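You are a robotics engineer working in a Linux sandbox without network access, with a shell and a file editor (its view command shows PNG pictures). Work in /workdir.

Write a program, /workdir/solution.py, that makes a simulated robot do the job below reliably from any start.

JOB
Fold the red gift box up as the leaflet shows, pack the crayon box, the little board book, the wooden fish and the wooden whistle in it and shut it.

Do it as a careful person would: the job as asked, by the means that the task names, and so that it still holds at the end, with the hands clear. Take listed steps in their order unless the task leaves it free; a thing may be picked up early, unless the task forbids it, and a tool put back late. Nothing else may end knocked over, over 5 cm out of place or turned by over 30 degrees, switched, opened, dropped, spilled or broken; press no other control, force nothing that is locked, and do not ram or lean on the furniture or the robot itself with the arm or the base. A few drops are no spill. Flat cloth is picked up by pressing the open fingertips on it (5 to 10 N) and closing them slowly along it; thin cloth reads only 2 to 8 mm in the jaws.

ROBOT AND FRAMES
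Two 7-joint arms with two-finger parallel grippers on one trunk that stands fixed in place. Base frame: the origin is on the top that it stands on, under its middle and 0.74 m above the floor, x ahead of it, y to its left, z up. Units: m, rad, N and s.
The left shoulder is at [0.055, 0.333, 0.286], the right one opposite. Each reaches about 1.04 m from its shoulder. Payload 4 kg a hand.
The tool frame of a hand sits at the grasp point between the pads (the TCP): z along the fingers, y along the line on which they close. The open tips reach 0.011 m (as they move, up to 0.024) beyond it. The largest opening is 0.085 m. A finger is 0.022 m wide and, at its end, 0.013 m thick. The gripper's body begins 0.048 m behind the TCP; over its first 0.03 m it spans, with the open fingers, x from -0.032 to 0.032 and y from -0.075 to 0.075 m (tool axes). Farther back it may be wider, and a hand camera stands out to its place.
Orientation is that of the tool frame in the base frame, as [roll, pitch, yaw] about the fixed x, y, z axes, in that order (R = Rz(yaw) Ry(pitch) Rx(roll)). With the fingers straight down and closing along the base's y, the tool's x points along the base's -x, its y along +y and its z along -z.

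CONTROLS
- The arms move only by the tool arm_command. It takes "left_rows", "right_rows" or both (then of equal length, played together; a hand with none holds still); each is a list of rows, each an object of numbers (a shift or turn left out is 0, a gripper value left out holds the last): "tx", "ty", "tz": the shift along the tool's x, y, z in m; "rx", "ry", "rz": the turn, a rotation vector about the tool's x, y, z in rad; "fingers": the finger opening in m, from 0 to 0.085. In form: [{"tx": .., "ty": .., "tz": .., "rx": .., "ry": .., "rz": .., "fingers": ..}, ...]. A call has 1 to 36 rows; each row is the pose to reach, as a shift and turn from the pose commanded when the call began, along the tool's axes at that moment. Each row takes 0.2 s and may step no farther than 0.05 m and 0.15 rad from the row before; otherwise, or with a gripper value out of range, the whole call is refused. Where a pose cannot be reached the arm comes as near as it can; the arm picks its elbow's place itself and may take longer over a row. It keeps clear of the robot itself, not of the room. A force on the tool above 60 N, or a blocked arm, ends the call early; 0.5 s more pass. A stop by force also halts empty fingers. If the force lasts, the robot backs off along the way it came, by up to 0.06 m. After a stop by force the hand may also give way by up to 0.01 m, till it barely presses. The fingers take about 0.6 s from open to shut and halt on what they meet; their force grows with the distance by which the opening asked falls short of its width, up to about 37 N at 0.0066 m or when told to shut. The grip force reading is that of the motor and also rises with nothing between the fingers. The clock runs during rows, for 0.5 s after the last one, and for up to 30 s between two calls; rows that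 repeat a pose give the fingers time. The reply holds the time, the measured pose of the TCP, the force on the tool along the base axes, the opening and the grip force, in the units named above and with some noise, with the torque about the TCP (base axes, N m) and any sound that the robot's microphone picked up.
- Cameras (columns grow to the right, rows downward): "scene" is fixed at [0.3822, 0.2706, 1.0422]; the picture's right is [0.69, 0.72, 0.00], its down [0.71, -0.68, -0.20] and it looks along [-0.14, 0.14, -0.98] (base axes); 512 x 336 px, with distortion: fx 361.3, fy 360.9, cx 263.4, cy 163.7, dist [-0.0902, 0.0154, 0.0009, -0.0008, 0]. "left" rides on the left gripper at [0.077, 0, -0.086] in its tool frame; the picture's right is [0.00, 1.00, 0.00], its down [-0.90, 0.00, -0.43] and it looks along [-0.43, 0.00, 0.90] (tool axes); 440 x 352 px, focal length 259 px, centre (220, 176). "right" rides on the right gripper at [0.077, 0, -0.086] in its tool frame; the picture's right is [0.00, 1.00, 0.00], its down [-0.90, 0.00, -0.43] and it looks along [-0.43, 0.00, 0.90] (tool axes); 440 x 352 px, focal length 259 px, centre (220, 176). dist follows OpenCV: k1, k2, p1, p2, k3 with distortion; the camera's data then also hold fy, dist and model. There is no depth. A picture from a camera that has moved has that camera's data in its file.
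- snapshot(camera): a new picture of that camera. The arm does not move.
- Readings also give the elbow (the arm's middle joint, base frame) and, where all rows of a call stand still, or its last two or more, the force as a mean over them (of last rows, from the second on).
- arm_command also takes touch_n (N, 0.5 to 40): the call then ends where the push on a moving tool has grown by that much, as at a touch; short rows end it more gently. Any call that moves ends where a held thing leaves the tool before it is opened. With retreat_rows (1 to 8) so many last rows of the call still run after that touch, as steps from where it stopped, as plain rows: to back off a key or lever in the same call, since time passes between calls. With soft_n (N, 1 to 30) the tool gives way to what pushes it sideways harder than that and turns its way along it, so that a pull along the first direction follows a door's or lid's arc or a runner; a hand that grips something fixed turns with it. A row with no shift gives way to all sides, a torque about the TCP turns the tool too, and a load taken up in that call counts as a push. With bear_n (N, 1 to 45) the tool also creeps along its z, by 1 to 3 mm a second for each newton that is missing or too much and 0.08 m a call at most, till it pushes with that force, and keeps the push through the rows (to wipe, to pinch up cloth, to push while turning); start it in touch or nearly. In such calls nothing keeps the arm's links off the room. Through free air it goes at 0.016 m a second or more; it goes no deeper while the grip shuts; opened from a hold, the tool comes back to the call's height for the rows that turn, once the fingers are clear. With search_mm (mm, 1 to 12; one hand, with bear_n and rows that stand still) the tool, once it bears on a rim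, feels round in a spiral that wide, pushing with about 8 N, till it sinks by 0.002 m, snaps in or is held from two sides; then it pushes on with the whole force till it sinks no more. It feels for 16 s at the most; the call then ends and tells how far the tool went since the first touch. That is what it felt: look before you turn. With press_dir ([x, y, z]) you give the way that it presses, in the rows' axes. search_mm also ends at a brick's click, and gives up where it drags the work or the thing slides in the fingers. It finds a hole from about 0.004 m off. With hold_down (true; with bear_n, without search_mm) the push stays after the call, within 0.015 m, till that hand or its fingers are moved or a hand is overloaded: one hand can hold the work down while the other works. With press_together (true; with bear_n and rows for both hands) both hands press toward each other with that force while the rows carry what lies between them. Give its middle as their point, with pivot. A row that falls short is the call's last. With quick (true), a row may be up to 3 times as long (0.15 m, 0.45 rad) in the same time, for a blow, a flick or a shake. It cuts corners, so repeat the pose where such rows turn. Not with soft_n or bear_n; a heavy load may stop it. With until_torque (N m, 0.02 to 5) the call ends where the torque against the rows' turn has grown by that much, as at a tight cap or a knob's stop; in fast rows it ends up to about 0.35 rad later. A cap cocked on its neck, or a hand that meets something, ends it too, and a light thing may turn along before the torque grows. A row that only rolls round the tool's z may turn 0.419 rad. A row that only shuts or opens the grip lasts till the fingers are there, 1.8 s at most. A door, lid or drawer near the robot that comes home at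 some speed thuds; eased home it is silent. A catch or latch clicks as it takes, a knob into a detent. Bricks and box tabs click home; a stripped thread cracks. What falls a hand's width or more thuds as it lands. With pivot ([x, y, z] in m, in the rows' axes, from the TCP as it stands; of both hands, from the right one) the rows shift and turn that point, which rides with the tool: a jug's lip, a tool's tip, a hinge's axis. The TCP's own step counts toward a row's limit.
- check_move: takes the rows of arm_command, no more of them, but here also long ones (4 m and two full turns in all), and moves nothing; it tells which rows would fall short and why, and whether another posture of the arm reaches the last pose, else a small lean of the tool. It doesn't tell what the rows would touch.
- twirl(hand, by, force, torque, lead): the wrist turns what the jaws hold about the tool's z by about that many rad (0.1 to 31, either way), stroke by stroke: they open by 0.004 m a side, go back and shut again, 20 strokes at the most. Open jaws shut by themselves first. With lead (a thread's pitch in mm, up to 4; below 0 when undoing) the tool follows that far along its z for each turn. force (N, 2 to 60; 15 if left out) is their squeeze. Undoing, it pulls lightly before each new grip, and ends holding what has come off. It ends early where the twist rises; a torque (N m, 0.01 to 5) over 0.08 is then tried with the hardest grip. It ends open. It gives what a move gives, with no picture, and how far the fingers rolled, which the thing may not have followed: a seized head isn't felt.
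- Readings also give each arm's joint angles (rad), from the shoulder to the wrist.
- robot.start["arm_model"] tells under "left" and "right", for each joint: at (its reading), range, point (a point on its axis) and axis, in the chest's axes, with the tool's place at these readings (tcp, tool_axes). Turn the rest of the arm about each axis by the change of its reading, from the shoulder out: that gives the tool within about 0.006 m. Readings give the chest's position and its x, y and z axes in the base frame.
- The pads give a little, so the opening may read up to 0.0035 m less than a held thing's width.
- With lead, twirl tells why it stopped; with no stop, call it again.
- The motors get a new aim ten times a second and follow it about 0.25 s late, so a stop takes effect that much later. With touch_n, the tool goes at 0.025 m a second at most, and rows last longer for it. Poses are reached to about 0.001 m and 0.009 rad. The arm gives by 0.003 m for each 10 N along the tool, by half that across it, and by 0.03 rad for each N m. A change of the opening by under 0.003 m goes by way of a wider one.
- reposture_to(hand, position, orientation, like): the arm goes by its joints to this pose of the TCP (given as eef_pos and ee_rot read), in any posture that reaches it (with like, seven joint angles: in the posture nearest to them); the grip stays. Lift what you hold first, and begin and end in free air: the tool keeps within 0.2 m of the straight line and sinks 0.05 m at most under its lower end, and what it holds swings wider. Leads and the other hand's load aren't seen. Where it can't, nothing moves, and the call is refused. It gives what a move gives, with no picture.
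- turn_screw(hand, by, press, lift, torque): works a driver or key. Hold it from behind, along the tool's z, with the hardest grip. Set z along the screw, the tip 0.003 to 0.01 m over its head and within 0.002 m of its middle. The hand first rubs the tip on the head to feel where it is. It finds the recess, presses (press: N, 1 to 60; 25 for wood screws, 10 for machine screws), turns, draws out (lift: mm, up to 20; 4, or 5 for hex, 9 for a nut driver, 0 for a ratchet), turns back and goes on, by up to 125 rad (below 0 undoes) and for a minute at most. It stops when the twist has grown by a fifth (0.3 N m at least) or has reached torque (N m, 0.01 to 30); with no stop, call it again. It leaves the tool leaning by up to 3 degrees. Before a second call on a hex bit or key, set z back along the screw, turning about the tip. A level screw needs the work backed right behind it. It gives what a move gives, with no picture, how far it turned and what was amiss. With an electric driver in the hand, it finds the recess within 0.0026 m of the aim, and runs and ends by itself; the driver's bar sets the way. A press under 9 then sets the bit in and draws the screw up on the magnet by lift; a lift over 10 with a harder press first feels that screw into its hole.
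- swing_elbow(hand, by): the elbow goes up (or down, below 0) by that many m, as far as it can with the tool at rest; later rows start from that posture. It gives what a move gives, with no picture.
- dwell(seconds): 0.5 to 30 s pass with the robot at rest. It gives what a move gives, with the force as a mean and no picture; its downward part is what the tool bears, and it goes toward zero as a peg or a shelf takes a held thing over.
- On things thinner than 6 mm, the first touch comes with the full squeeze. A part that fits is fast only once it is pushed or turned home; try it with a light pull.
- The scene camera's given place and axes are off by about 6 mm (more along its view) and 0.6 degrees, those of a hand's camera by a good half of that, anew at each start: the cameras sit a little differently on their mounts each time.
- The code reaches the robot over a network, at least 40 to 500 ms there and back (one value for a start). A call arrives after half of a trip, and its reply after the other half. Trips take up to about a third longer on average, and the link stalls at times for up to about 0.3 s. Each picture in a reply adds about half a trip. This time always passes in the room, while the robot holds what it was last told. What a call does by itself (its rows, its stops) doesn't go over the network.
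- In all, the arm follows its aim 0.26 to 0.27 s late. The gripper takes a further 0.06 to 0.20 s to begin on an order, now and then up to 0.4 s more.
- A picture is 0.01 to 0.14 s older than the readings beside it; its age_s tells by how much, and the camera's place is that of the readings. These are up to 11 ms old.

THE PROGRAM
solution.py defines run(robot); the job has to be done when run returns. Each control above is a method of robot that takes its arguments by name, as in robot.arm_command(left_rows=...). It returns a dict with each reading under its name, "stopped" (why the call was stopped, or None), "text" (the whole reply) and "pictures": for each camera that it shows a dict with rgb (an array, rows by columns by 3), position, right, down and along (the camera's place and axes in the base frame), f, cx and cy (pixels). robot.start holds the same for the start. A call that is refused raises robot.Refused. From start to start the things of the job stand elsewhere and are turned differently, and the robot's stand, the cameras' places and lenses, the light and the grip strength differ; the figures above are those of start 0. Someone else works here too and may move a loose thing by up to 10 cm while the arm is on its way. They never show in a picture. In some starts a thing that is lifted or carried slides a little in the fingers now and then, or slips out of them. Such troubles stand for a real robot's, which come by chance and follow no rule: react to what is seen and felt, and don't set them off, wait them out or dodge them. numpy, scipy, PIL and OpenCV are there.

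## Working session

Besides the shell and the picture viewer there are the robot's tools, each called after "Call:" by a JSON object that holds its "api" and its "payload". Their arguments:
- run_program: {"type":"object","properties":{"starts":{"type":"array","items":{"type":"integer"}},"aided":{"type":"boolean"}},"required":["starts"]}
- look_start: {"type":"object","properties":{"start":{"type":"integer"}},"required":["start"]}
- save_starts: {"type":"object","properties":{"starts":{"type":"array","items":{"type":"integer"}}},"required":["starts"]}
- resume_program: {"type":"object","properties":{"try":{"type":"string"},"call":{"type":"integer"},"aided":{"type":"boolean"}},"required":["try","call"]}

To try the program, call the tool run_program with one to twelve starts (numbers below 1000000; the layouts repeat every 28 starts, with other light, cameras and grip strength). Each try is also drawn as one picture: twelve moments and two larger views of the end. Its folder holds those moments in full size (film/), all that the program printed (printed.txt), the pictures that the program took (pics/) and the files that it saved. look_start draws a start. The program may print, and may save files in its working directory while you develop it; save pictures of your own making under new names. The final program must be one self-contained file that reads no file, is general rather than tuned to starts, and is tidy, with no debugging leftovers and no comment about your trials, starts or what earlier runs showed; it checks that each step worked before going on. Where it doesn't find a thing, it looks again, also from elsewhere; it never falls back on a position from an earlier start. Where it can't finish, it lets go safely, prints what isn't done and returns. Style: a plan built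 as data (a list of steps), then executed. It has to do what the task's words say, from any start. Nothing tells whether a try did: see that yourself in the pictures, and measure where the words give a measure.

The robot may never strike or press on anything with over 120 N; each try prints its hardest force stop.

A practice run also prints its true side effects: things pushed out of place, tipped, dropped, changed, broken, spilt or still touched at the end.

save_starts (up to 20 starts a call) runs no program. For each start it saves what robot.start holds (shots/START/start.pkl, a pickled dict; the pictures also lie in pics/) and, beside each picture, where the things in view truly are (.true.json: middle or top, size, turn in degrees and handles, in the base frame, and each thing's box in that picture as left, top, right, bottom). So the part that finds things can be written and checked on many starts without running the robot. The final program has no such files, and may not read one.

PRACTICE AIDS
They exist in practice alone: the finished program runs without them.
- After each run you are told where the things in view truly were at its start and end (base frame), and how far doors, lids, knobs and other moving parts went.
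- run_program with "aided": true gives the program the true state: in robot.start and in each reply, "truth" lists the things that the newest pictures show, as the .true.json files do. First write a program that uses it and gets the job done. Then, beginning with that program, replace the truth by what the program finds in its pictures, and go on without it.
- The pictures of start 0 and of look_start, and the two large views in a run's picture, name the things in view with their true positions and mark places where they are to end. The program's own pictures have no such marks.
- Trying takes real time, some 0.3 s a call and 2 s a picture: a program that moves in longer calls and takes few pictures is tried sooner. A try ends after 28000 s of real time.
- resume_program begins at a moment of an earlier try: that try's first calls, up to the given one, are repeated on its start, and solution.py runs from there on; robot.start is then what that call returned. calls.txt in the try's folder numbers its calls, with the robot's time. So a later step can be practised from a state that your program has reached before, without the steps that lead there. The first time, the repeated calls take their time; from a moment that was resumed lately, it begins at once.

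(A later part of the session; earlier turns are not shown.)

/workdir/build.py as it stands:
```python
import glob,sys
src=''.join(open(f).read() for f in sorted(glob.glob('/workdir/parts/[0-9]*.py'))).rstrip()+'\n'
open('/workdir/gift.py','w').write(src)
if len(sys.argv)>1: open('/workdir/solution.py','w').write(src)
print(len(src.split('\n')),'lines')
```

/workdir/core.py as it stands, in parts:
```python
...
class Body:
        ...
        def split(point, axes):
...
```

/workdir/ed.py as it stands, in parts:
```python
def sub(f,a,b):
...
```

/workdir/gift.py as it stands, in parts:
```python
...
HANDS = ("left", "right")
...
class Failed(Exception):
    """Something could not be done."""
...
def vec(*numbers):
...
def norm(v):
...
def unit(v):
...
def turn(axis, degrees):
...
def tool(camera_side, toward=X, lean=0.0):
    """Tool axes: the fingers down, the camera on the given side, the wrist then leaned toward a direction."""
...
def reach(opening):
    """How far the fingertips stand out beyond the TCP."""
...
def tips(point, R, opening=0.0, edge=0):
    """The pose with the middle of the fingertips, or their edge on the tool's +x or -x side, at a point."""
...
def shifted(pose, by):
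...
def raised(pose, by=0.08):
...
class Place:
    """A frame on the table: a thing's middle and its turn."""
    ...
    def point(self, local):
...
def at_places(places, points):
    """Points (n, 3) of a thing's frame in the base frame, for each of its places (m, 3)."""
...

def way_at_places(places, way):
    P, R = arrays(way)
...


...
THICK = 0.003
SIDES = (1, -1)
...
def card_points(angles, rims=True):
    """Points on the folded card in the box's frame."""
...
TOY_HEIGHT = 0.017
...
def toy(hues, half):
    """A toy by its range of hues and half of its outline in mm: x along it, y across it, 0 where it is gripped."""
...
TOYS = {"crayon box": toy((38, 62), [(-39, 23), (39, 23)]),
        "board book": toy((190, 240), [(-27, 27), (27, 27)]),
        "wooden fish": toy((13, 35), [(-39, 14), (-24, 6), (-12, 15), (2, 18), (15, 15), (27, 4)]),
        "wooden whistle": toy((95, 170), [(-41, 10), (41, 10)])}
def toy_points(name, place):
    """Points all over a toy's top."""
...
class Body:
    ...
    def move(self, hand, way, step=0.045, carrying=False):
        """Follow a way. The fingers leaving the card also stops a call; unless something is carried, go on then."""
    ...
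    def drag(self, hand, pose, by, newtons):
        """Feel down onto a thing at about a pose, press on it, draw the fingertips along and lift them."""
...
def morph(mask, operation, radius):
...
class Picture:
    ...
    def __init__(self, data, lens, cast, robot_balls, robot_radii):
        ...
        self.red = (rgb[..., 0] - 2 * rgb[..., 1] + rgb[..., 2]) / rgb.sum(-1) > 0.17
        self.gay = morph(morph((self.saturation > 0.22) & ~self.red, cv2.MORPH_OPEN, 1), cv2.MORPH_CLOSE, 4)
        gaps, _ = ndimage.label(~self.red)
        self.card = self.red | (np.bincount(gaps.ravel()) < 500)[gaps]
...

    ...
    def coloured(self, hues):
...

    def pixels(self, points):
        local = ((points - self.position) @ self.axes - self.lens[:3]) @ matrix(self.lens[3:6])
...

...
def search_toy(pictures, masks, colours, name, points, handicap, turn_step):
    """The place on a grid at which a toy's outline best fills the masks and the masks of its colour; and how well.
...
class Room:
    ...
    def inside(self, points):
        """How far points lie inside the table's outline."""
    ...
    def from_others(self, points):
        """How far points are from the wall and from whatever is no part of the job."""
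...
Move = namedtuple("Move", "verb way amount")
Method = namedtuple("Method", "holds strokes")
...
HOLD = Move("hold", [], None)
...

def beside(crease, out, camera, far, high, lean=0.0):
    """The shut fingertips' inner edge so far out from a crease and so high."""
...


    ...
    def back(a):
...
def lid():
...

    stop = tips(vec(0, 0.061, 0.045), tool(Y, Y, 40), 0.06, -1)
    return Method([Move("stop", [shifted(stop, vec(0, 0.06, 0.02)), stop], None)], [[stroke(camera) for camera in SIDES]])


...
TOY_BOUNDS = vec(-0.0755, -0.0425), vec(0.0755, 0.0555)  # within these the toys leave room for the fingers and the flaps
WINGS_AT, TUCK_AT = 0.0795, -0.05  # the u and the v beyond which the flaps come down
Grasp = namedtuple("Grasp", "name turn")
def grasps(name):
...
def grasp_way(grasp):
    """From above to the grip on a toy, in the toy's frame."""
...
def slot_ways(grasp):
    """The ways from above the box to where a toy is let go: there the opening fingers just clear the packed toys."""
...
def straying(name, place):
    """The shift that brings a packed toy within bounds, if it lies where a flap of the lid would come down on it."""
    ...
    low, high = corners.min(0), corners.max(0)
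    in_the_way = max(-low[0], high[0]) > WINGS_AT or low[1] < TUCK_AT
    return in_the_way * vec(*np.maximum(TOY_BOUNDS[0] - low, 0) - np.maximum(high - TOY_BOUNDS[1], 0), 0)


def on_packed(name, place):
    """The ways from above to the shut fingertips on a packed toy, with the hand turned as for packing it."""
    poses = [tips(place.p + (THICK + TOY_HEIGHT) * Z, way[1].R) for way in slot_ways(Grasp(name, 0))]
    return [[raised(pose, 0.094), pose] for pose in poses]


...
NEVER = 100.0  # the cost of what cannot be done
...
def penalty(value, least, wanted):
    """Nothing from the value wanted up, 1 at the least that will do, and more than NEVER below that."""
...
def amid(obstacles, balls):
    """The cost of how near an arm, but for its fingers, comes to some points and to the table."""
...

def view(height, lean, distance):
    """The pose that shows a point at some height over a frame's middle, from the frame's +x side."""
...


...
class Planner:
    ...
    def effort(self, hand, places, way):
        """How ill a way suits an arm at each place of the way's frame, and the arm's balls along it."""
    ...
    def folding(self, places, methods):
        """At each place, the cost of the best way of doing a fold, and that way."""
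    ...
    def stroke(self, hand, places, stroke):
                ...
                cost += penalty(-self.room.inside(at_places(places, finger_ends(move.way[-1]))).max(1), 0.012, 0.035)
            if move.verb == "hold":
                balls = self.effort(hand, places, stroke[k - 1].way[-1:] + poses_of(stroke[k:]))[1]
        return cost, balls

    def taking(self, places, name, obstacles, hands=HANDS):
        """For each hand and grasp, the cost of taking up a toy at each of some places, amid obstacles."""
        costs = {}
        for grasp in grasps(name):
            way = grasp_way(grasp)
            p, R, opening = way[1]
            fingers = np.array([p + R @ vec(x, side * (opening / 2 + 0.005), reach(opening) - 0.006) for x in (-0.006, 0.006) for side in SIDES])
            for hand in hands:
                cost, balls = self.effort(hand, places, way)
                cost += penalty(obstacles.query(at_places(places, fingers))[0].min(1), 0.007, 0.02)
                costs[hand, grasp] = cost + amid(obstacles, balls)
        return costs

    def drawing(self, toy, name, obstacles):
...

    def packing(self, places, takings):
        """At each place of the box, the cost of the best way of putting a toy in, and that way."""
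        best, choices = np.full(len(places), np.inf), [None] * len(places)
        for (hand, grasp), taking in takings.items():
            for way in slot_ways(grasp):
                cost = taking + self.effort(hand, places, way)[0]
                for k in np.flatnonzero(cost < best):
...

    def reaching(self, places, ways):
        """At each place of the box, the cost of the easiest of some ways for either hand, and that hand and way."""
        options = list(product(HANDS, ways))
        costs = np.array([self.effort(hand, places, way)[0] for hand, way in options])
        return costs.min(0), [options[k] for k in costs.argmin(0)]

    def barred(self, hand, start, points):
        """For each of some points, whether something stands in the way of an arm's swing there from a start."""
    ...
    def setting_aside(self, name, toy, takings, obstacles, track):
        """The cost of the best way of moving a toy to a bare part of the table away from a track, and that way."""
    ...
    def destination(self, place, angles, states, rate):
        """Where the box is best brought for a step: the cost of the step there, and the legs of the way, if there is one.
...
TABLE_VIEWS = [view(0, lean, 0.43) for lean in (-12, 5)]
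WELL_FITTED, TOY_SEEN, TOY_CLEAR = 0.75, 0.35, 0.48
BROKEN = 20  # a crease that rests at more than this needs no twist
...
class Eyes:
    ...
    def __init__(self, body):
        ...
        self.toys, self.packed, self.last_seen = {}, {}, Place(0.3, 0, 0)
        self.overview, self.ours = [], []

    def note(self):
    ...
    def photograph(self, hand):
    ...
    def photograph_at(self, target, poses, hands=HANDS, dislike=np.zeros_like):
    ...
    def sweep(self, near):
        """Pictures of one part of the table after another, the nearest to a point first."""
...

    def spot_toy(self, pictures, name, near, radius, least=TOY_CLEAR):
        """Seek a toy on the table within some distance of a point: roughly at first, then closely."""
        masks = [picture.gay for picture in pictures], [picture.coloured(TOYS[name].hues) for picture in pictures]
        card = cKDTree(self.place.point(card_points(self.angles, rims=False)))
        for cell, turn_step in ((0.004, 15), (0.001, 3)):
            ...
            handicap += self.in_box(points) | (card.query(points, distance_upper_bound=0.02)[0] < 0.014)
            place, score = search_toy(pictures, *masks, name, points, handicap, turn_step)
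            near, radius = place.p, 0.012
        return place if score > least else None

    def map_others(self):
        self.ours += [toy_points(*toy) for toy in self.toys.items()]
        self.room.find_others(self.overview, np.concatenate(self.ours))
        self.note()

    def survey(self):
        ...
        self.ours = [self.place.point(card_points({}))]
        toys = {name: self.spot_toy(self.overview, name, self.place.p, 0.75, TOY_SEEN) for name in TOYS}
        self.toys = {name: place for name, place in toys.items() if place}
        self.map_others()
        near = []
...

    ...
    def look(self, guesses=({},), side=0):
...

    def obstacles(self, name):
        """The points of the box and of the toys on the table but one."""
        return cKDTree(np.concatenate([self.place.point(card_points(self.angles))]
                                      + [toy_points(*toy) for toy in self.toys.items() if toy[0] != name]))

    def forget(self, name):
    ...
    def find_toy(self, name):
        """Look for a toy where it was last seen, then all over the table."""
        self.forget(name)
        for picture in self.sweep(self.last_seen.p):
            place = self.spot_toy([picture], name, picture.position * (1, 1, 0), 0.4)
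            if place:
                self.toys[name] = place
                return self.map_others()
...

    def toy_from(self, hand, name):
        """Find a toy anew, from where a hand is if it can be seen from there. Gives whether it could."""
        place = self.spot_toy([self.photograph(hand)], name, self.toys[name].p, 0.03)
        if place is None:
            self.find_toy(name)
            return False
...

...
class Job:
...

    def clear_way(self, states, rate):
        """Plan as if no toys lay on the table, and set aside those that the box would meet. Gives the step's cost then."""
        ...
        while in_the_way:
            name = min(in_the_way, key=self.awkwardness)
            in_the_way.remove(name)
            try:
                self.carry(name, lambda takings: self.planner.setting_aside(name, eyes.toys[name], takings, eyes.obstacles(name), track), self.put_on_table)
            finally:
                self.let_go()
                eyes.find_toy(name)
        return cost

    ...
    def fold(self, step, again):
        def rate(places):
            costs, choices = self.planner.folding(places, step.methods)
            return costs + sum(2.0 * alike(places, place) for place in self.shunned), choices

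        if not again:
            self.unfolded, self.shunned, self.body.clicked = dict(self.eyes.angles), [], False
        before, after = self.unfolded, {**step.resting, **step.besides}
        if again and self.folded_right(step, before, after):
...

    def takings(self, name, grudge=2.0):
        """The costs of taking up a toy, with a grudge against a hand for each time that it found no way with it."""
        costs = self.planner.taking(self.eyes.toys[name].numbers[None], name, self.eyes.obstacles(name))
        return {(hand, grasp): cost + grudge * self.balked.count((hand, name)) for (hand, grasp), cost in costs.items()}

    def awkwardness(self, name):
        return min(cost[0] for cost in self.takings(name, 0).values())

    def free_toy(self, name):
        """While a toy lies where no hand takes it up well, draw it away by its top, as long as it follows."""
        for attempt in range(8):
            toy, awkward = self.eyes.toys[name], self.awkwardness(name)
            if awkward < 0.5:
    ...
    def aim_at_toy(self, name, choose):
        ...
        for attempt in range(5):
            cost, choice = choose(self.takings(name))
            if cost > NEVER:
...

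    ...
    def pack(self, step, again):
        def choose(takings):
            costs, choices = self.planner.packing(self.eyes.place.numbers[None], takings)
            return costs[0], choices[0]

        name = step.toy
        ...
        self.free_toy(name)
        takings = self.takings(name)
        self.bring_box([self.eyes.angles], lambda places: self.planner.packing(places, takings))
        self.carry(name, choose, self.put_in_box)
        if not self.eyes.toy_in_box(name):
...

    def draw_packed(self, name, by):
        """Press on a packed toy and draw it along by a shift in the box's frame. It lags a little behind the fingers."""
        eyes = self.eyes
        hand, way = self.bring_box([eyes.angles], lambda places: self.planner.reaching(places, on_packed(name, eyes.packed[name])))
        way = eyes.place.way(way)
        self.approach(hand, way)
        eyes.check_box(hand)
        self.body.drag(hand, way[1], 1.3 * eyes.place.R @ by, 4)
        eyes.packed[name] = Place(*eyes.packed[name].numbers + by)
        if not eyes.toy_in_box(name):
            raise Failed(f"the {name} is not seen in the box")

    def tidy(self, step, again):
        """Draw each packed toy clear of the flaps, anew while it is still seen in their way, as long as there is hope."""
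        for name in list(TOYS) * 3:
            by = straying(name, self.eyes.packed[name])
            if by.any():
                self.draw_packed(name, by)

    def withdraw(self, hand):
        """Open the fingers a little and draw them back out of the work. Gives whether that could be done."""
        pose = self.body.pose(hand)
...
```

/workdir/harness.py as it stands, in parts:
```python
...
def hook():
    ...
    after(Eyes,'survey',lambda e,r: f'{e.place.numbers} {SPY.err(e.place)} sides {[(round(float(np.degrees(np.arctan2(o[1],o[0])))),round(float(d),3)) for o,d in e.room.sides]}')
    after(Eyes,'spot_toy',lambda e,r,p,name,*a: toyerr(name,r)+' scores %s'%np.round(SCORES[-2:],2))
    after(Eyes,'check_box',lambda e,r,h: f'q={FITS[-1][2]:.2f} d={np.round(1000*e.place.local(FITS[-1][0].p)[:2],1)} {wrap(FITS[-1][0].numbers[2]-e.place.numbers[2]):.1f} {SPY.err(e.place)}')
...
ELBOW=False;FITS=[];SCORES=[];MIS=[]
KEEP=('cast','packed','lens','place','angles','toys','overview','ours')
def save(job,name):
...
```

```bash
cd /workdir && awk '{k=substr($1,2)+0; if(k>447 && k<478) print}' runs/084_start146/trace.txt | cut -c1-120; grep -h -A1 "drawing" runs/08[0-4]*/log.txt runs/07*/log.txt | grep -v "^--" | grep -v "crayon box \[ 0.59\|crayon box \[ 0.6\|0.6[2-5] right lean 10" | cut -c1-130 | head -50; cat kinmock.py | head -60
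```

```text
[448] r 189 102 98 o0.0 F(0 0 0) Fo(0 0 1)   -1.0 -1.2 0.1
[449] r 197 113 43 o0.0 F(0 -1 0) Fo(0 -1 0)   -1.0 -1.2 0.1
[450] r 198 111 30 o0.0 F(1 0 2) Fo(0 -1 0)   -0.0 -1.3 0.1 STOP
[451] r 197 112 29 o0.0 F(1 0 4) Fo(1 0 0)   -0.0 -1.3 0.1
[452] r 197 112 29 o0.0 F(1 -1 3) Fo(-1 -1 0) rlw=0  -0.0 -1.3 0.1
[453] r 198 111 28 o0.0 F(1 0 4) Fo(0 0 0)   -0.0 -1.3 0.1
[454] r 198 111 28 o0.0 F(1 0 4) Fo(-1 0 0)   -0.0 -1.3 0.1
[455] r 223 97 24 o0.0 F(0 0 -1) Fo(0 0 0) rlw=2  -3.1 -2.0 0.1
[456] r 220 86 106 o0.0 F(1 0 0) Fo(0 0 0)   -3.1 -2.0 0.1
[457] r 199 115 306 o0.0 F(0 0 0) Fo(-1 1 0)   -3.1 -2.0 0.1
[459] r 192 105 99 o0.0 F(0 -1 0) Fo(0 0 0)   -3.1 -2.0 0.1
[460] r 190 100 97 o0.0 F(0 0 1) Fo(0 0 -2)   -3.1 -2.0 0.1
[461] r 197 112 44 o0.0 F(1 0 0) Fo(1 0 0)   -3.1 -2.0 0.1
[462] r 197 112 31 o0.0 F(0 1 2) Fo(-1 0 1)   -3.1 -2.0 1.1 STOP
[463] r 198 113 30 o0.0 F(0 0 2) Fo(-1 0 0)   -3.1 -2.0 1.1
[464] r 199 113 30 o0.0 F(-1 -1 3) Fo(0 0 0)   -3.1 -2.0 1.1
[465] r 199 113 30 o0.0 F(1 0 4) Fo(0 0 0)   -3.1 -2.0 1.1
[466] r 239 69 27 o0.0 F(0 1 0) Fo(1 -1 0)   -5.2 -2.8 1.1
[467] r 229 59 107 o0.0 F(0 0 0) Fo(1 -1 0)   -5.2 -2.8 1.1
[468] r 212 100 306 o0.0 F(0 -1 -1) Fo(0 0 -1)   -5.2 -2.8 1.1
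[469] r 209 101 305 o0.0 F(0 1 1) Fo(0 0 0)   -5.2 -2.8 1.1
[471] r 190 102 96 o0.0 F(0 0 0) Fo(-1 0 0)   -5.2 -2.8 1.1
[472] r 196 113 44 o0.0 F(-1 0 0) Fo(0 1 0)   -5.2 -2.8 1.1
[473] r 197 113 32 o0.0 F(2 0 2) Fo(0 0 1) rlw=0  -5.2 -2.8 1.1 STOP
[474] r 197 112 31 o0.0 F(1 0 4) Fo(0 0 0)   -5.2 -2.8 1.1
[475] r 238 68 30 o0.0 F(0 0 0) Fo(0 0 0)   -6.2 -2.7 1.1
[476] r 233 59 112 o0.0 F(0 1 0) Fo(0 -1 1)   -6.2 -2.7 1.1
[477] r 209 101 303 o0.0 F(0 0 -1) Fo(0 1 0)   -6.2 -2.7 1.1
[321]   drawing 0.33 left lean 40 by [-0.0919  0.0771  0.    ] 
[329]   spot_toy crayon box [ -0.0279   0.6976 162.    ] err -1.4 1.2 yaw 2 scores [0.78 0.64] 
[342]   drawing 0.16 right lean 40 by [0.046  0.0386 0.    ] 
[354]   spot_toy crayon box [  0.0919   0.1765 147.    ] err -0.9 -2.4 yaw -1 scores [0.76 0.68] 
[293]   drawing 0.36 right lean 10 by [-0.0208 -0.1182  0.    ] 
[305]   spot_toy crayon box none scores [0.33 0.38] 
[370]   drawing 0.13 right lean 52 by [ 0.0564 -0.0205  0.    ] 
[380]   spot_toy wooden fish [ 0.1913  0.2276 30.    ] err -7.8 -0.8 yaw -4 scores [0.79 0.77] 
[421]   drawing 0.16 right lean 25 by [0.03  0.052 0.   ] 
[431]   spot_toy wooden whistle [ 0.1182  0.0729 78.    ] err 0.1 0.2 yaw 0 scores [0.62 0.82] 
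[431]   drawing 0.55 right lean 40 by [0.141  0.0513 0.    ] 
[446]   spot_toy wooden whistle [  0.058    0.1301 177.    ] err 0.0 -0.9 yaw -2 scores [0.67 0.74] 
[446]   drawing 0.18 right lean 25 by [0.09 0.   0.  ] 
[451] PRINT Could not pack the wooden whistle: there was nothing under the fingertips
[312]   drawing 0.41 left lean 25 by [0.0104 0.0591 0.    ] (6s)
[320]   spot_toy crayon box [  0.0736   0.6814 159.    ] err 1.0 1.9 yaw 0 scores [0.73 0.65] 
[390]   drawing 0.37 left lean 40 by [-0.026   0.1477  0.    ] 
[395] PRINT Could not pack the board book: there was nothing under the fingertips
[479]   drawing 0.46 left lean 40 by [0.1609 0.135  0.    ] 
[491]   spot_toy wooden whistle [ 0.1643  0.6006 72.    ] err 0.3 0.4 yaw 1 scores [0.65 0.84] 
[491]   drawing 0.34 left lean 25 by [0.1149 0.0964 0.    ] 
[499]   spot_toy wooden whistle [ 0.199   0.6243 75.    ] err -0.3 -0.1 yaw 0 scores [0.66 0.85] 
[307]   drawing 0.17 right lean 40 by [ 0.0564 -0.0205  0.    ] 
[321]   spot_toy crayon box [  0.0701   0.1581 177.    ] err -1.0 2.1 yaw -1 scores [0.83 0.61] 
[377]   drawing 0.17 right lean 40 by [ 0.046  -0.0386  0.    ] (5s)
[394]   spot_toy wooden fish [ 0.1935  0.2015 66.    ] err -7.0 -0.4 yaw -3 scores [0.81 0.8 ] 
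[433]   drawing 0.26 left lean 52 by [ 0.0689 -0.0579  0.    ] 
[444]   spot_toy wooden whistle [  0.1829   0.3239 108.    ] err -0.9 0.2 yaw -1 scores [0.62 0.84] 
[444]   drawing 0.12 right lean 52 by [ 0.046  -0.0386  0.    ] 
[454]   spot_toy wooden whistle [  0.2137   0.2982 108.    ] err -0.3 -0.2 yaw -2 scores [0.68 0.86] 
[343]   drawing 0.82 left lean 52 by [ 0.06   -0.1039  0.    ] 
[354]   spot_toy board book [0.0929 0.1381 3.    ] err 1.1 -0.2 yaw 0 scores [0.7  0.85] 
[389]   drawing 0.31 left lean 52 by [0.0564 0.0205 0.    ] 
[397]   spot_toy wooden fish [  0.2103   0.3735 132.    ] err -7.2 -1.2 yaw -1 scores [0.83 0.79] 
[339]   drawing 0.14 right lean 40 by [0.046  0.0386 0.    ] (5s)
[351]   spot_toy crayon box [  0.0932   0.1776 147.    ] err -1.3 -1.3 yaw -2 scores [0.78 0.64] 
[406]   drawing 0.06 right lean 10 by [-0.023  -0.0193  0.    ] (5s)
[410] PRINT Could not pack the wooden fish: there was nothing under the fingertips
[416]   drawing 0.18 right lean 10 by [-0.0689 -0.0579  0.    ] 
[430]   spot_toy wooden fish [ 0.2164  0.2001 60.    ] err -7.5 0.8 yaw -2 scores [0.87 0.88] 
[417]   drawing 0.65 left lean 25 by [0.03 0.   0.  ] 
[425]   spot_toy wooden whistle [  0.0242   0.6793 150.    ] err -0.8 -0.1 yaw 0 scores [0.78 0.85] 
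[297]   drawing 0.46 left lean 40 by [0.0919 0.0771 0.    ] (5s)
[305]   spot_toy crayon box [ 0.1354  0.634  81.    ] err -0.1 0.4 yaw 1 scores [0.77 0.8 ] 
[366]   drawing 0.48 left lean 52 by [0.0846 0.0308 0.    ] (5s)
[375]   spot_toy board book [ 0.0949  0.6682 36.    ] err -0.8 0.4 yaw -90 scores [0.75 0.83] 
[443]   drawing 0.43 left lean 25 by [0.0846 0.0308 0.    ] 
[454]   spot_toy wooden whistle [  0.0136   0.7493 144.    ] err 0.3 0.6 yaw 0 scores [0.69 0.83] 
[454]   drawing 0.26 left lean 40 by [0.09 0.   0.  ] 
[462]   spot_toy wooden whistle [  0.0468   0.7471 144.    ] err 0.6 0.6 yaw 0 scores [0.68 0.83] 
from t6 import *
class B(Body):
    def __init__(s,arm,aim): s.arm=arm; s.aim=dict(aim); s.dice=np.random.default_rng(0); s.clicked=False
    def balls(s,h): return s.arm[h].along(*arrays([s.aim[h]]))[1][0]
    def pose(s,h): return s.aim[h]
    def raise_elbow(s,h): pass
    def move(s,h,way,*a,**k): s.aim[h]=way[-1]
    def travel(s,h,goal,room,carrying=False):
        t=time.time()
        try: Body.travel(s,h,goal,room,carrying); ok='ok'
        except Failed: ok='FAIL'; raise
        finally:
            bl=s.arm[h].along(*arrays([goal]))[1][0]
            if s.verbose: print('   travel',h,goal.p,'j0 %.0f'%np.degrees(s.arm[h].chart(goal)[4]),ok,'trunk %.3f(%d) gap %.3f room %.3f'%(s.arm[h].from_trunk(bl).min(),s.arm[h].from_trunk(bl).argmin(),gap(bl,s.balls(other(h))).min(),room.clearance(bl).min()),'%.1fs'%(time.time()-t))
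    verbose=True
class _R: pass
def mockjob(run,k,layout):
    d,rd,aim=load_state(run,k); s=load(layout); arm={h:Arm(s,h) for h in HANDS}
    job=Job.__new__(Job); job.body=B(arm,aim); job.body.last=s; job.balked=[]; job.eyes=e=Eyes(job.body); e.__dict__.update(d); e.room.__dict__.update(rd); job.room,job.planner=e.room,e.planner
    e.photograph=lambda h: None
    return job
```

```bash
cd /workdir && cat ed.py && cat > e85.py <<'EOF'
from ed import sub
# ---- geometry
sub('1','''def way_at_places(places, way):''','''def from_places(places, points):
    """Points (..., 3) of the base frame in a thing's frame, for each of its places (m, 3)."""
    local = (points.reshape(-1, 3) - (places * vec(1, 1, 0))[:, None]) @ turn(Z, places[:, 2])
    return local.reshape(len(places), *points.shape)


def way_at_places(places, way):''')
# ---- sight
sub('5','''        self.gay = morph(morph((self.saturation > 0.22) & ~self.red, cv2.MORPH_OPEN, 1), cv2.MORPH_CLOSE, 4)
''','')
sub('5','''    def pixels(self, points):''','''    def gay(self, room):
        """What has a colour, but is neither the card nor the floor beside the table."""
        rays = np.stack([*((np.indices(self.red.shape)[::-1].T - self.centre) / self.f).T, np.ones(self.red.shape)], -1) @ self.axes.T
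        beside = room.inside(self.position + rays * self.position[2] / np.maximum(-rays[..., 2:], 1e-3)) < 0.012
        return morph(morph((self.saturation > 0.22) & ~self.red & ~(self.floor & beside), cv2.MORPH_OPEN, 1), cv2.MORPH_CLOSE, 4)

    def pixels(self, points):''')
# ---- strokes
sub('7','''def beside(crease, out, camera, far, high, lean=0.0):''','''def stop_hold(point, out, opening, lean=40):
    """The open fingertips set against a wall from outside, so that the box cannot slide that way."""
    pose = tips(point, tool(out, out, lean), opening, -1)
    return Move("stop", [shifted(pose, 0.06 * out + 0.02 * Z), pose], None)


def beside(crease, out, camera, far, high, lean=0.0):''')
sub('7','''    stop = tips(vec(0, 0.061, 0.045), tool(Y, Y, 40), 0.06, -1)
    return Method([Move("stop", [shifted(stop, vec(0, 0.06, 0.02)), stop], None)], [[stroke(camera) for camera in SIDES]])
''','''    return Method([stop_hold(vec(0, 0.061, 0.045), Y, 0.06)], [[stroke(camera) for camera in SIDES]])
''')
sub('7','WINGS_AT, TUCK_AT = 0.0795, -0.05','WINGS_AT, TUCK_AT = 0.0815, -0.051')
sub('7','''    in_the_way = max(-low[0], high[0]) > WINGS_AT or low[1] < TUCK_AT
    return in_the_way * vec(*np.maximum(TOY_BOUNDS[0] - low, 0) - np.maximum(high - TOY_BOUNDS[1], 0), 0)


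def on_packed(name, place):
    """The ways from above to the shut fingertips on a packed toy, with the hand turned as for packing it."""
    poses = [tips(place.p + (THICK + TOY_HEIGHT) * Z, way[1].R) for way in slot_ways(Grasp(name, 0))]
    return [[raised(pose, 0.094), pose] for pose in poses]
''','''    back = np.maximum(TOY_BOUNDS[0] - low, 0) - np.maximum(high - TOY_BOUNDS[1], 0)
    return back[0] * X if max(-low[0], high[0]) > WINGS_AT else back[1] * Y * (low[1] < TUCK_AT)


def drawing_in(place, by):
    """Press on a packed toy and draw it across or back, while the other hand backs the box. The toy lags behind the fingers."""
    spot = np.clip(place.p, (-0.052, -0.032, 0), (0.052, 0.022, 0)) + (THICK + TOY_HEIGHT) * Z
    pose = tips(spot, tool(-Y, -Y, np.interp(spot[1], [-0.03, 0], [0, 15])))
    wall = vec(np.sign(by[0]) * 0.101, -0.02, 0.04) if by[0] else vec(0, 0.061, 0.045)
    stroke = [Move("check", [raised(pose, 0.094)], None), HOLD, Move("drag", [pose, shifted(pose, 1.4 * by)], 5)]
    return Method([stop_hold(wall, unit(by), 0.05, lean) for lean in (30, 40, 50)], [[stroke]])
''')
# ---- planner
sub('8','''def view(height, lean, distance):''','''def crowding(obstacles, balls, fingertips):
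    """The same with the fingertips, which need room beside a toy."""
    return amid(obstacles, balls) + penalty(obstacles.query(fingertips)[0].min(1), 0.007, 0.02)


def view(height, lean, distance):''')
sub('8','''    def taking(self, places, name, obstacles, hands=HANDS):
        """For each hand and grasp, the cost of taking up a toy at each of some places, amid obstacles."""
        costs = {}
        for grasp in grasps(name):
            way = grasp_way(grasp)
            p, R, opening = way[1]
            fingers = np.array([p + R @ vec(x, side * (opening / 2 + 0.005), reach(opening) - 0.006) for x in (-0.006, 0.006) for side in SIDES])
            for hand in hands:
                cost, balls = self.effort(hand, places, way)
                cost += penalty(obstacles.query(at_places(places, fingers))[0].min(1), 0.007, 0.02)
                costs[hand, grasp] = cost + amid(obstacles, balls)
        return costs
''','''    def grasping(self, hand, places, grasp):
        """How ill a grasp suits an arm at each place of a toy, the arm's balls on the way down, and points of its fingertips."""
        way = grasp_way(grasp)
        p, R, opening = way[1]
        fingertips = np.array([p + R @ vec(x, side * (opening / 2 + 0.005), reach(opening) - 0.006) for x in (-0.006, 0.006) for side in SIDES])
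        return *self.effort(hand, places, way), at_places(places, fingertips)

    def taking(self, places, name, obstacles, hands=HANDS):
        """For each hand and grasp, the cost of taking up a toy at each of some places, amid obstacles."""
        costs = {}
        for hand, grasp in product(hands, grasps(name)):
            cost, balls, fingertips = self.grasping(hand, places, grasp)
            costs[hand, grasp] = cost + crowding(obstacles, balls, fingertips)
        return costs
''')
sub('8','''    def packing(self, places, takings):
        """At each place of the box, the cost of the best way of putting a toy in, and that way."""
        best, choices = np.full(len(places), np.inf), [None] * len(places)
        for (hand, grasp), taking in takings.items():
            for way in slot_ways(grasp):
''','''    def packing(self, places, angles, toy, takings):
        """At each place of the box, the cost of the best way of taking a toy up beside it and putting it in, and that way."""
        best, choices = np.full(len(places), np.inf), [None] * len(places)
        card = cKDTree(card_points(angles))
        for (hand, grasp), taking in takings.items():
            _, balls, fingertips = self.grasping(hand, toy.numbers[None], grasp)
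            taking = taking + crowding(card, from_places(places, balls[0]), from_places(places, fingertips[0]))
            for way in slot_ways(grasp):
''')
sub('8','''    def reaching(self, places, ways):
        """At each place of the box, the cost of the easiest of some ways for either hand, and that hand and way."""
        options = list(product(HANDS, ways))
        costs = np.array([self.effort(hand, places, way)[0] for hand, way in options])
        return costs.min(0), [options[k] for k in costs.argmin(0)]

''','')
# ---- eyes
sub('9a','WELL_FITTED, TOY_SEEN, TOY_CLEAR = 0.75, 0.35, 0.48','WELL_FITTED, TOY_GLIMPSED, TOY_SEEN, TOY_CLEAR = 0.75, 0.25, 0.35, 0.48')
sub('9a','''    def spot_toy(self, pictures, name, near, radius, least=TOY_CLEAR):
        """Seek a toy on the table within some distance of a point: roughly at first, then closely."""
        masks = [picture.gay for picture in pictures], [picture.coloured(TOYS[name].hues) for picture in pictures]
''','''    def spot_toy(self, pictures, name, near, radius):
        """Seek a toy on the table within some distance of a point, roughly and then closely. Gives its place and how well it shows."""
        masks = [picture.gay(self.room) for picture in pictures], [picture.coloured(TOYS[name].hues) for picture in pictures]
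''')
sub('9a','''            place, score = search_toy(pictures, *masks, name, points, handicap, turn_step)
            near, radius = place.p, 0.012
        return place if score > least else None
''','''            if name in self.found:
                handicap += 0.15 * (self.room.from_others(points) < 0.005)
            place, score = search_toy(pictures, *masks, name, points, handicap, turn_step)
            near, radius = place.p, 0.012
        return place, score
''')
sub('9a','''        self.overview, self.ours = [], []
''','''        self.overview, self.ours, self.found = [], [], set()
''')
sub('9a','''        self.ours += [toy_points(*toy) for toy in self.toys.items()]
''','''        """Map what else is on the table. The toys found so far are not taken for such things, nor these for them."""
        self.found.update(self.toys)
        self.ours += [toy_points(*toy) for toy in self.toys.items()]
''')
sub('9a','''        toys = {name: self.spot_toy(self.overview, name, self.place.p, 0.75, TOY_SEEN) for name in TOYS}
        self.toys = {name: place for name, place in toys.items() if place}
''','''        toys = {name: self.spot_toy(self.overview, name, self.place.p, 0.75) for name in TOYS}
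        self.toys = {name: place for name, (place, score) in toys.items() if score > TOY_SEEN}
''')
sub('9a','''    def obstacles(self, name):
        """The points of the box and of the toys on the table but one."""
        return cKDTree(np.concatenate([self.place.point(card_points(self.angles))]
                                      + [toy_points(*toy) for toy in self.toys.items() if toy[0] != name]))
''','''    def obstacles(self, name, with_box=True):
        """The points of the toys on the table but one, and those of the box."""
        box = self.place.point(card_points(self.angles)) if with_box else [9 * Z]
        return cKDTree(np.concatenate([box, *(toy_points(*toy) for toy in self.toys.items() if toy[0] != name)]))
''')
sub('9a','''        """Look for a toy where it was last seen, then all over the table."""
        self.forget(name)
        for picture in self.sweep(self.last_seen.p):
            place = self.spot_toy([picture], name, picture.position * (1, 1, 0), 0.4)
            if place:
''','''        """Look for a toy where it was last seen, then all over the table. What may be a glimpse of it gets a picture of its own."""
        self.forget(name)
        for picture in self.sweep(self.last_seen.p):
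            place, score = self.spot_toy([picture], name, picture.position * (1, 1, 0), 0.4)
            if TOY_GLIMPSED < score <= TOY_CLEAR:
                with suppress(Blocked):
                    place, score = self.spot_toy([self.photograph_at(place.p, CLOSE_VIEWS + TABLE_VIEWS)], name, place.p, 0.06)
            if score > TOY_CLEAR:
''')
sub('9a','''WELL_FITTED,''','''CLOSE_VIEWS = [view(0, lean, 0.36) for lean in (-12, 5)]
WELL_FITTED,''') if False else None
sub('9a','self.photograph_at(place.p, CLOSE_VIEWS + TABLE_VIEWS)','self.photograph_at(place.p, TABLE_VIEWS)')
sub('9a','''        place = self.spot_toy([self.photograph(hand)], name, self.toys[name].p, 0.03)
        if place is None:
''','''        place, score = self.spot_toy([self.photograph(hand)], name, self.toys[name].p, 0.03)
        if score <= TOY_CLEAR:
''')
# ---- job
sub('9a','''    def clear_way(self, states, rate):''','''    def set_aside(self, name, track):
        """Put a toy down elsewhere on the table, away from the points of a track."""
        def choose():
            return self.planner.setting_aside(name, eyes.toys[name], self.takings(name, True), eyes.obstacles(name), track)

        eyes = self.eyes
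        try:
            self.carry(name, choose, self.put_on_table)
        finally:
            self.let_go()
            eyes.find_toy(name)

    def clear_way(self, states, rate):''')
sub('9a','''            name = min(in_the_way, key=self.awkwardness)
            in_the_way.remove(name)
            try:
                self.carry(name, lambda takings: self.planner.setting_aside(name, eyes.toys[name], takings, eyes.obstacles(name), track), self.put_on_table)
            finally:
                self.let_go()
                eyes.find_toy(name)
''','''            name = min(in_the_way, key=lambda toy: self.awkwardness(toy, True))
            in_the_way.remove(name)
            self.set_aside(name, track)
''')
sub('9a','''        if move.verb == "hold":
''','''        if move.verb == "check":
            self.eyes.check_box(hand)
        if move.verb == "drag":
            body.drag(hand, way[0], way[1].p - way[0].p, move.amount)
        if move.verb == "hold":
''')
sub('9a','''    def takings(self, name, grudge=2.0):
        """The costs of taking up a toy, with a grudge against a hand for each time that it found no way with it."""
        costs = self.planner.taking(self.eyes.toys[name].numbers[None], name, self.eyes.obstacles(name))
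''','''    def takings(self, name, box_stays, grudge=2.0):
        """The costs of taking up a toy, with a grudge against a hand for each time that it found no way with it."""
        costs = self.planner.taking(self.eyes.toys[name].numbers[None], name, self.eyes.obstacles(name, box_stays))
''')
sub('9a','''    def awkwardness(self, name):
        return min(cost[0] for cost in self.takings(name, 0).values())

    def free_toy(self, name):
        """While a toy lies where no hand takes it up well, draw it away by its top, as long as it follows."""
        for attempt in range(8):
''','''    def awkwardness(self, name, box_stays=False):
        return min(cost[0] for cost in self.takings(name, box_stays, 0).values())

    def free_toy(self, name):
        """Set aside the toys that hem one in. While no hand takes it up well, draw it away by its top, as long as it follows."""
        for neighbour, place in list(self.eyes.toys.items()):
            if 0 < norm(place.p - self.eyes.toys[name].p) < 0.1 and self.awkwardness(name) > NEVER > self.awkwardness(neighbour, True):
                self.set_aside(neighbour, cKDTree(toy_points(name, self.eyes.toys[name])))
        for attempt in range(8):
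''')
sub('9a','cost, choice = choose(self.takings(name))','cost, choice = choose()')
sub('9a','''        def choose(takings):
            costs, choices = self.planner.packing(self.eyes.place.numbers[None], takings)
            return costs[0], choices[0]
''','''        def rate(places):
            return self.planner.packing(places, self.eyes.angles, self.eyes.toys[name], self.takings(name, False))

        def choose():
            costs, choices = rate(self.eyes.place.numbers[None])
            return costs[0], choices[0]
''')
sub('9a','''        takings = self.takings(name)
        self.bring_box([self.eyes.angles], lambda places: self.planner.packing(places, takings))
''','''        self.bring_box([self.eyes.angles], rate)
''')
a=open('parts/9a_job.py').read(); i=a.index('    def draw_packed'); j=a.index('    def withdraw')
a=a[:i]+'''    def draw_packed(self, name, by):
        """Draw a packed toy along by a shift in the box's frame, and look where it has come to lie."""
        eyes, method = self.eyes, drawing_in(self.eyes.packed[name], by)
        self.perform(self.bring_box([eyes.angles], lambda places: self.planner.folding(places, [method])), {})
        eyes.packed[name] = Place(*eyes.packed[name].numbers + by)
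        if not eyes.toy_in_box(name):
            raise Failed("it is not seen in the box")

    def tidy(self, step, again):
        """Draw each packed toy clear of the flaps, anew while it is still seen in their way. The flaps may shift what is left."""
        for name in list(TOYS) * 3:
            by = straying(name, self.eyes.packed[name])
            try:
                if by.any():
                    self.draw_packed(name, by)
            except Failed as trouble:
                print(f"Could not draw the {name} aside: {trouble}")
                self.let_go()
                self.eyes.look()

'''+a[j:]
open('parts/9a_job.py','w').write(a)
h=open('harness.py').read()
h=h.replace("toyerr(name,r)+' scores","toyerr(name,r[0])+' scores").replace("KEEP=('cast',","KEEP=('found','cast',")
open('harness.py','w').write(h)
EOF
python e85.py && python build.py && python -m pyflakes gift.py 2>&1 | head; grep -n "\.gay\|takings(" gift.py
```

```text
def sub(f,a,b):
    f='/workdir/parts/'+f if '/' not in f else f
    import glob; f=glob.glob(f+'*')[0]
    s=open(f).read(); assert s.count(a)==1,(f,s.count(a),a); open(f,'w').write(s.replace(a,b))
2083 lines
python3.13: No module named pyflakes
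1520:        masks = [picture.gay(self.room) for picture in pictures], [picture.coloured(TOYS[name].hues) for picture in pictures]
1736:            return self.planner.setting_aside(name, eyes.toys[name], self.takings(name, True), eyes.obstacles(name), track)
1872:    def takings(self, name, box_stays, grudge=2.0):
1878:        return min(cost[0] for cost in self.takings(name, box_stays, 0).values())
1969:            return self.planner.packing(places, self.eyes.angles, self.eyes.toys[name], self.takings(name, False))
```

```bash
cd /workdir && python - <<'EOF'
from ed import sub
sub('9a','handicap += 0.15 * (self.room.from_others','handicap += 0.1 * (self.room.from_others')
EOF
python build.py && cat > t30.py <<'EOF'
from kinmock import *
from t15 import pic,pics_of
import glob
job=mockjob('084_start153',9,13); e=job.eyes; e.found=set(TOYS)
f=pics_of('084_start153')
e.toys={}; e.note()
for n in f[76:93]:
    p=pic(n,e.lens)
    import json; d=json.load(open(n))
    pl,s=e.spot_toy([p],'wooden whistle',p.position*(1,1,0),0.4)
    print(n.split('/')[-1],pl.numbers,round(s,2),flush=True)
EOF
time python t30.py
```

```text
2083 lines
508_left.json [ 0.231  0.569 93.   ] 0.81
517_left.json [ 0.252  0.6   93.   ] 0.8
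519_left.json [ 0.252  0.599 93.   ] 0.85
526_left.json [ 0.344  0.577 93.   ] 0.75
528_left.json [ 0.343  0.597 99.   ] 0.33
531_left.json [ 0.346  0.545 93.   ] 0.43
535_left.json [-0.135  0.599  0.   ] -0.0
539_left.json [-0.061  0.145 33.   ] -0.0
541_left.json [ 0.169 -0.042  0.   ] -0.0
544_right.json [-0.103 -0.158  0.   ] -0.0
547_right.json [ 0.333 -0.223  0.   ] -0.0
550_right.json [-0.099 -0.146  0.   ] -0.0
554_right.json [ 0.025 -0.629 90.   ] 0.37
557_right.json [ 0.04  -0.644 12.   ] 0.32
562_right.json [ 0.007 -0.615 75.   ] 0.29
565_right.json [ 0.056 -0.622 90.   ] 0.27
573_left.json [ 0.345  0.577 93.   ] 0.74
real	0m19.003s
user	0m18.147s
sys	0m0.312s
```

```bash
cd /workdir && cat > t31.py <<'EOF'
from kinmock import *
job=mockjob('084_start146',6,6); e=job.eyes; e.found=set(TOYS)
print(e.place.numbers,{k:v.numbers for k,v in e.toys.items()})
for name in TOYS:
    t=time.time()
    rate=lambda places: job.planner.packing(places,e.angles,e.toys[name],job.takings(name,False))
    print(name,'awk',job.awkwardness(name),job.awkwardness(name,True),'here',rate(e.place.numbers[None])[0])
    c,legs=job.planner.destination(e.place,e.angles,[e.angles],rate)
    print('  ',c,[(h,len(pl),pl[-1].numbers) for h,_,pl in legs or []],'%.1fs'%(time.time()-t),flush=True)
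    if legs: e.place=legs[-1][2][-1]
    print('   awk with box',job.awkwardness(name,True), rate(e.place.numbers[None])[1][0].hand)
    e.forget(name)
for run,lay in (('084_start156',16),('084_start162',22),('084_start161',21)):
  job=mockjob(run,10,lay); e=job.eyes
  for place,by in ((Place(.046,-.029,0),vec(-.012,0,0)),(Place(-.06,.005,-90),vec(.008,0,0)),(Place(.065,.02,-90),vec(-.008,0,0)),(Place(.027,-.043,0),vec(0,.01,0))):
    m=drawing_in(place,by); rate=lambda places: job.planner.folding(places,[m]); t=time.time()
    c,legs=job.planner.destination(e.place,e.angles,[e.angles],rate)
    print(run,place.numbers,by,'here %.2f'%rate(e.place.numbers[None])[0][0],'%.2f'%c,[(h,len(pl),pl[-1].numbers) for h,_,pl in legs or []],'%.1fs'%(time.time()-t),flush=True)
EOF
time python t31.py
```

```text
[  0.372  -0.34  -42.94 ] {'crayon box': array([ 0.599, -0.34 , 63.   ]), 'wooden fish': array([   0.12 ,    0.112, -123.   ]), 'board book': array([0.151, 0.231, 0.   ]), 'wooden whistle': array([ 0.663, -0.19 ,  0.   ])}
crayon box awk 0.0 0.05366922480967591 here [101.726]
   0.0 [('right', 7, array([ 0.397, -0.49 , 17.06 ]))] 5.6s
   awk with box 0.0 right
board book awk 1.0644320662722455 1.0644320662722455 here [1.064]
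   1.0644320662722455 [] 7.9s
   awk with box 1.0644320662722455 right
wooden fish awk 0.2614546409645727 0.2614546409645727 here [0.261]
   0.2614546409645727 [] 4.7s
   awk with box 0.2614546409645727 right
wooden whistle awk 0.9167979711855484 0.9167979711855484 here [0.935]
   0.9349393467963271 [] 6.6s
   awk with box 0.9167979711855484 right
084_start156 [ 0.046 -0.029  0.   ] [-0.012  0.     0.   ] here 0.08 0.08 [] 6.6s
084_start156 [ -0.06    0.005 -90.   ] [0.008 0.    0.   ] here 102.46 0.00 [('right', 5, array([ 0.378,  0.023, 82.005]))] 5.1s
084_start156 [  0.065   0.02  -90.   ] [-0.008  0.     0.   ] here 0.01 0.01 [] 6.3s
084_start156 [ 0.027 -0.043  0.   ] [0.   0.01 0.  ] here 102.15 0.01 [('right', 13, array([   0.303,   -0.052, -117.995]))] 7.4s
084_start162 [ 0.046 -0.029  0.   ] [-0.012  0.     0.   ] here 101.25 0.01 [('right', 5, array([   0.204,    0.062, -164.18 ]))] 3.8s
084_start162 [ -0.06    0.005 -90.   ] [0.008 0.    0.   ] here 103.17 0.00 [('right', 10, array([ 0.254,  0.162, 65.82 ]))] 3.4s
084_start162 [  0.065   0.02  -90.   ] [-0.008  0.     0.   ] here 101.25 0.02 [('right', 6, array([   0.229,    0.012, -154.18 ]))] 3.2s
084_start162 [ 0.027 -0.043  0.   ] [0.   0.01 0.  ] here 102.21 0.00 [('right', 9, array([   0.229,   -0.088, -124.18 ]))] 3.7s
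084_start161 [ 0.046 -0.029  0.   ] [-0.012  0.     0.   ] here 0.64 0.01 [('left', 3, array([  0.198,  -0.14 , 149.408]))] 4.2s
084_start161 [ -0.06    0.005 -90.   ] [0.008 0.    0.   ] here 106.99 0.01 [('left', 10, array([ 0.248,  0.085, 59.408]))] 4.3s
084_start161 [  0.065   0.02  -90.   ] [-0.008  0.     0.   ] here 0.80 0.01 [('right', 7, array([   0.223,    0.01 , -160.592]))] 4.2s
084_start161 [ 0.027 -0.043  0.   ] [0.   0.01 0.  ] here 211.16 0.00 [('left', 10, array([   0.223,   -0.14 , -120.592]))] 3.6s
real	1m21.881s
user	1m18.743s
sys	0m3.271s
```

```bash
cd /workdir && python build.py x && cp -r parts parts_085 && cp solution.py solution_085.py && python -c "import solution"
```

```text
2083 lines
```

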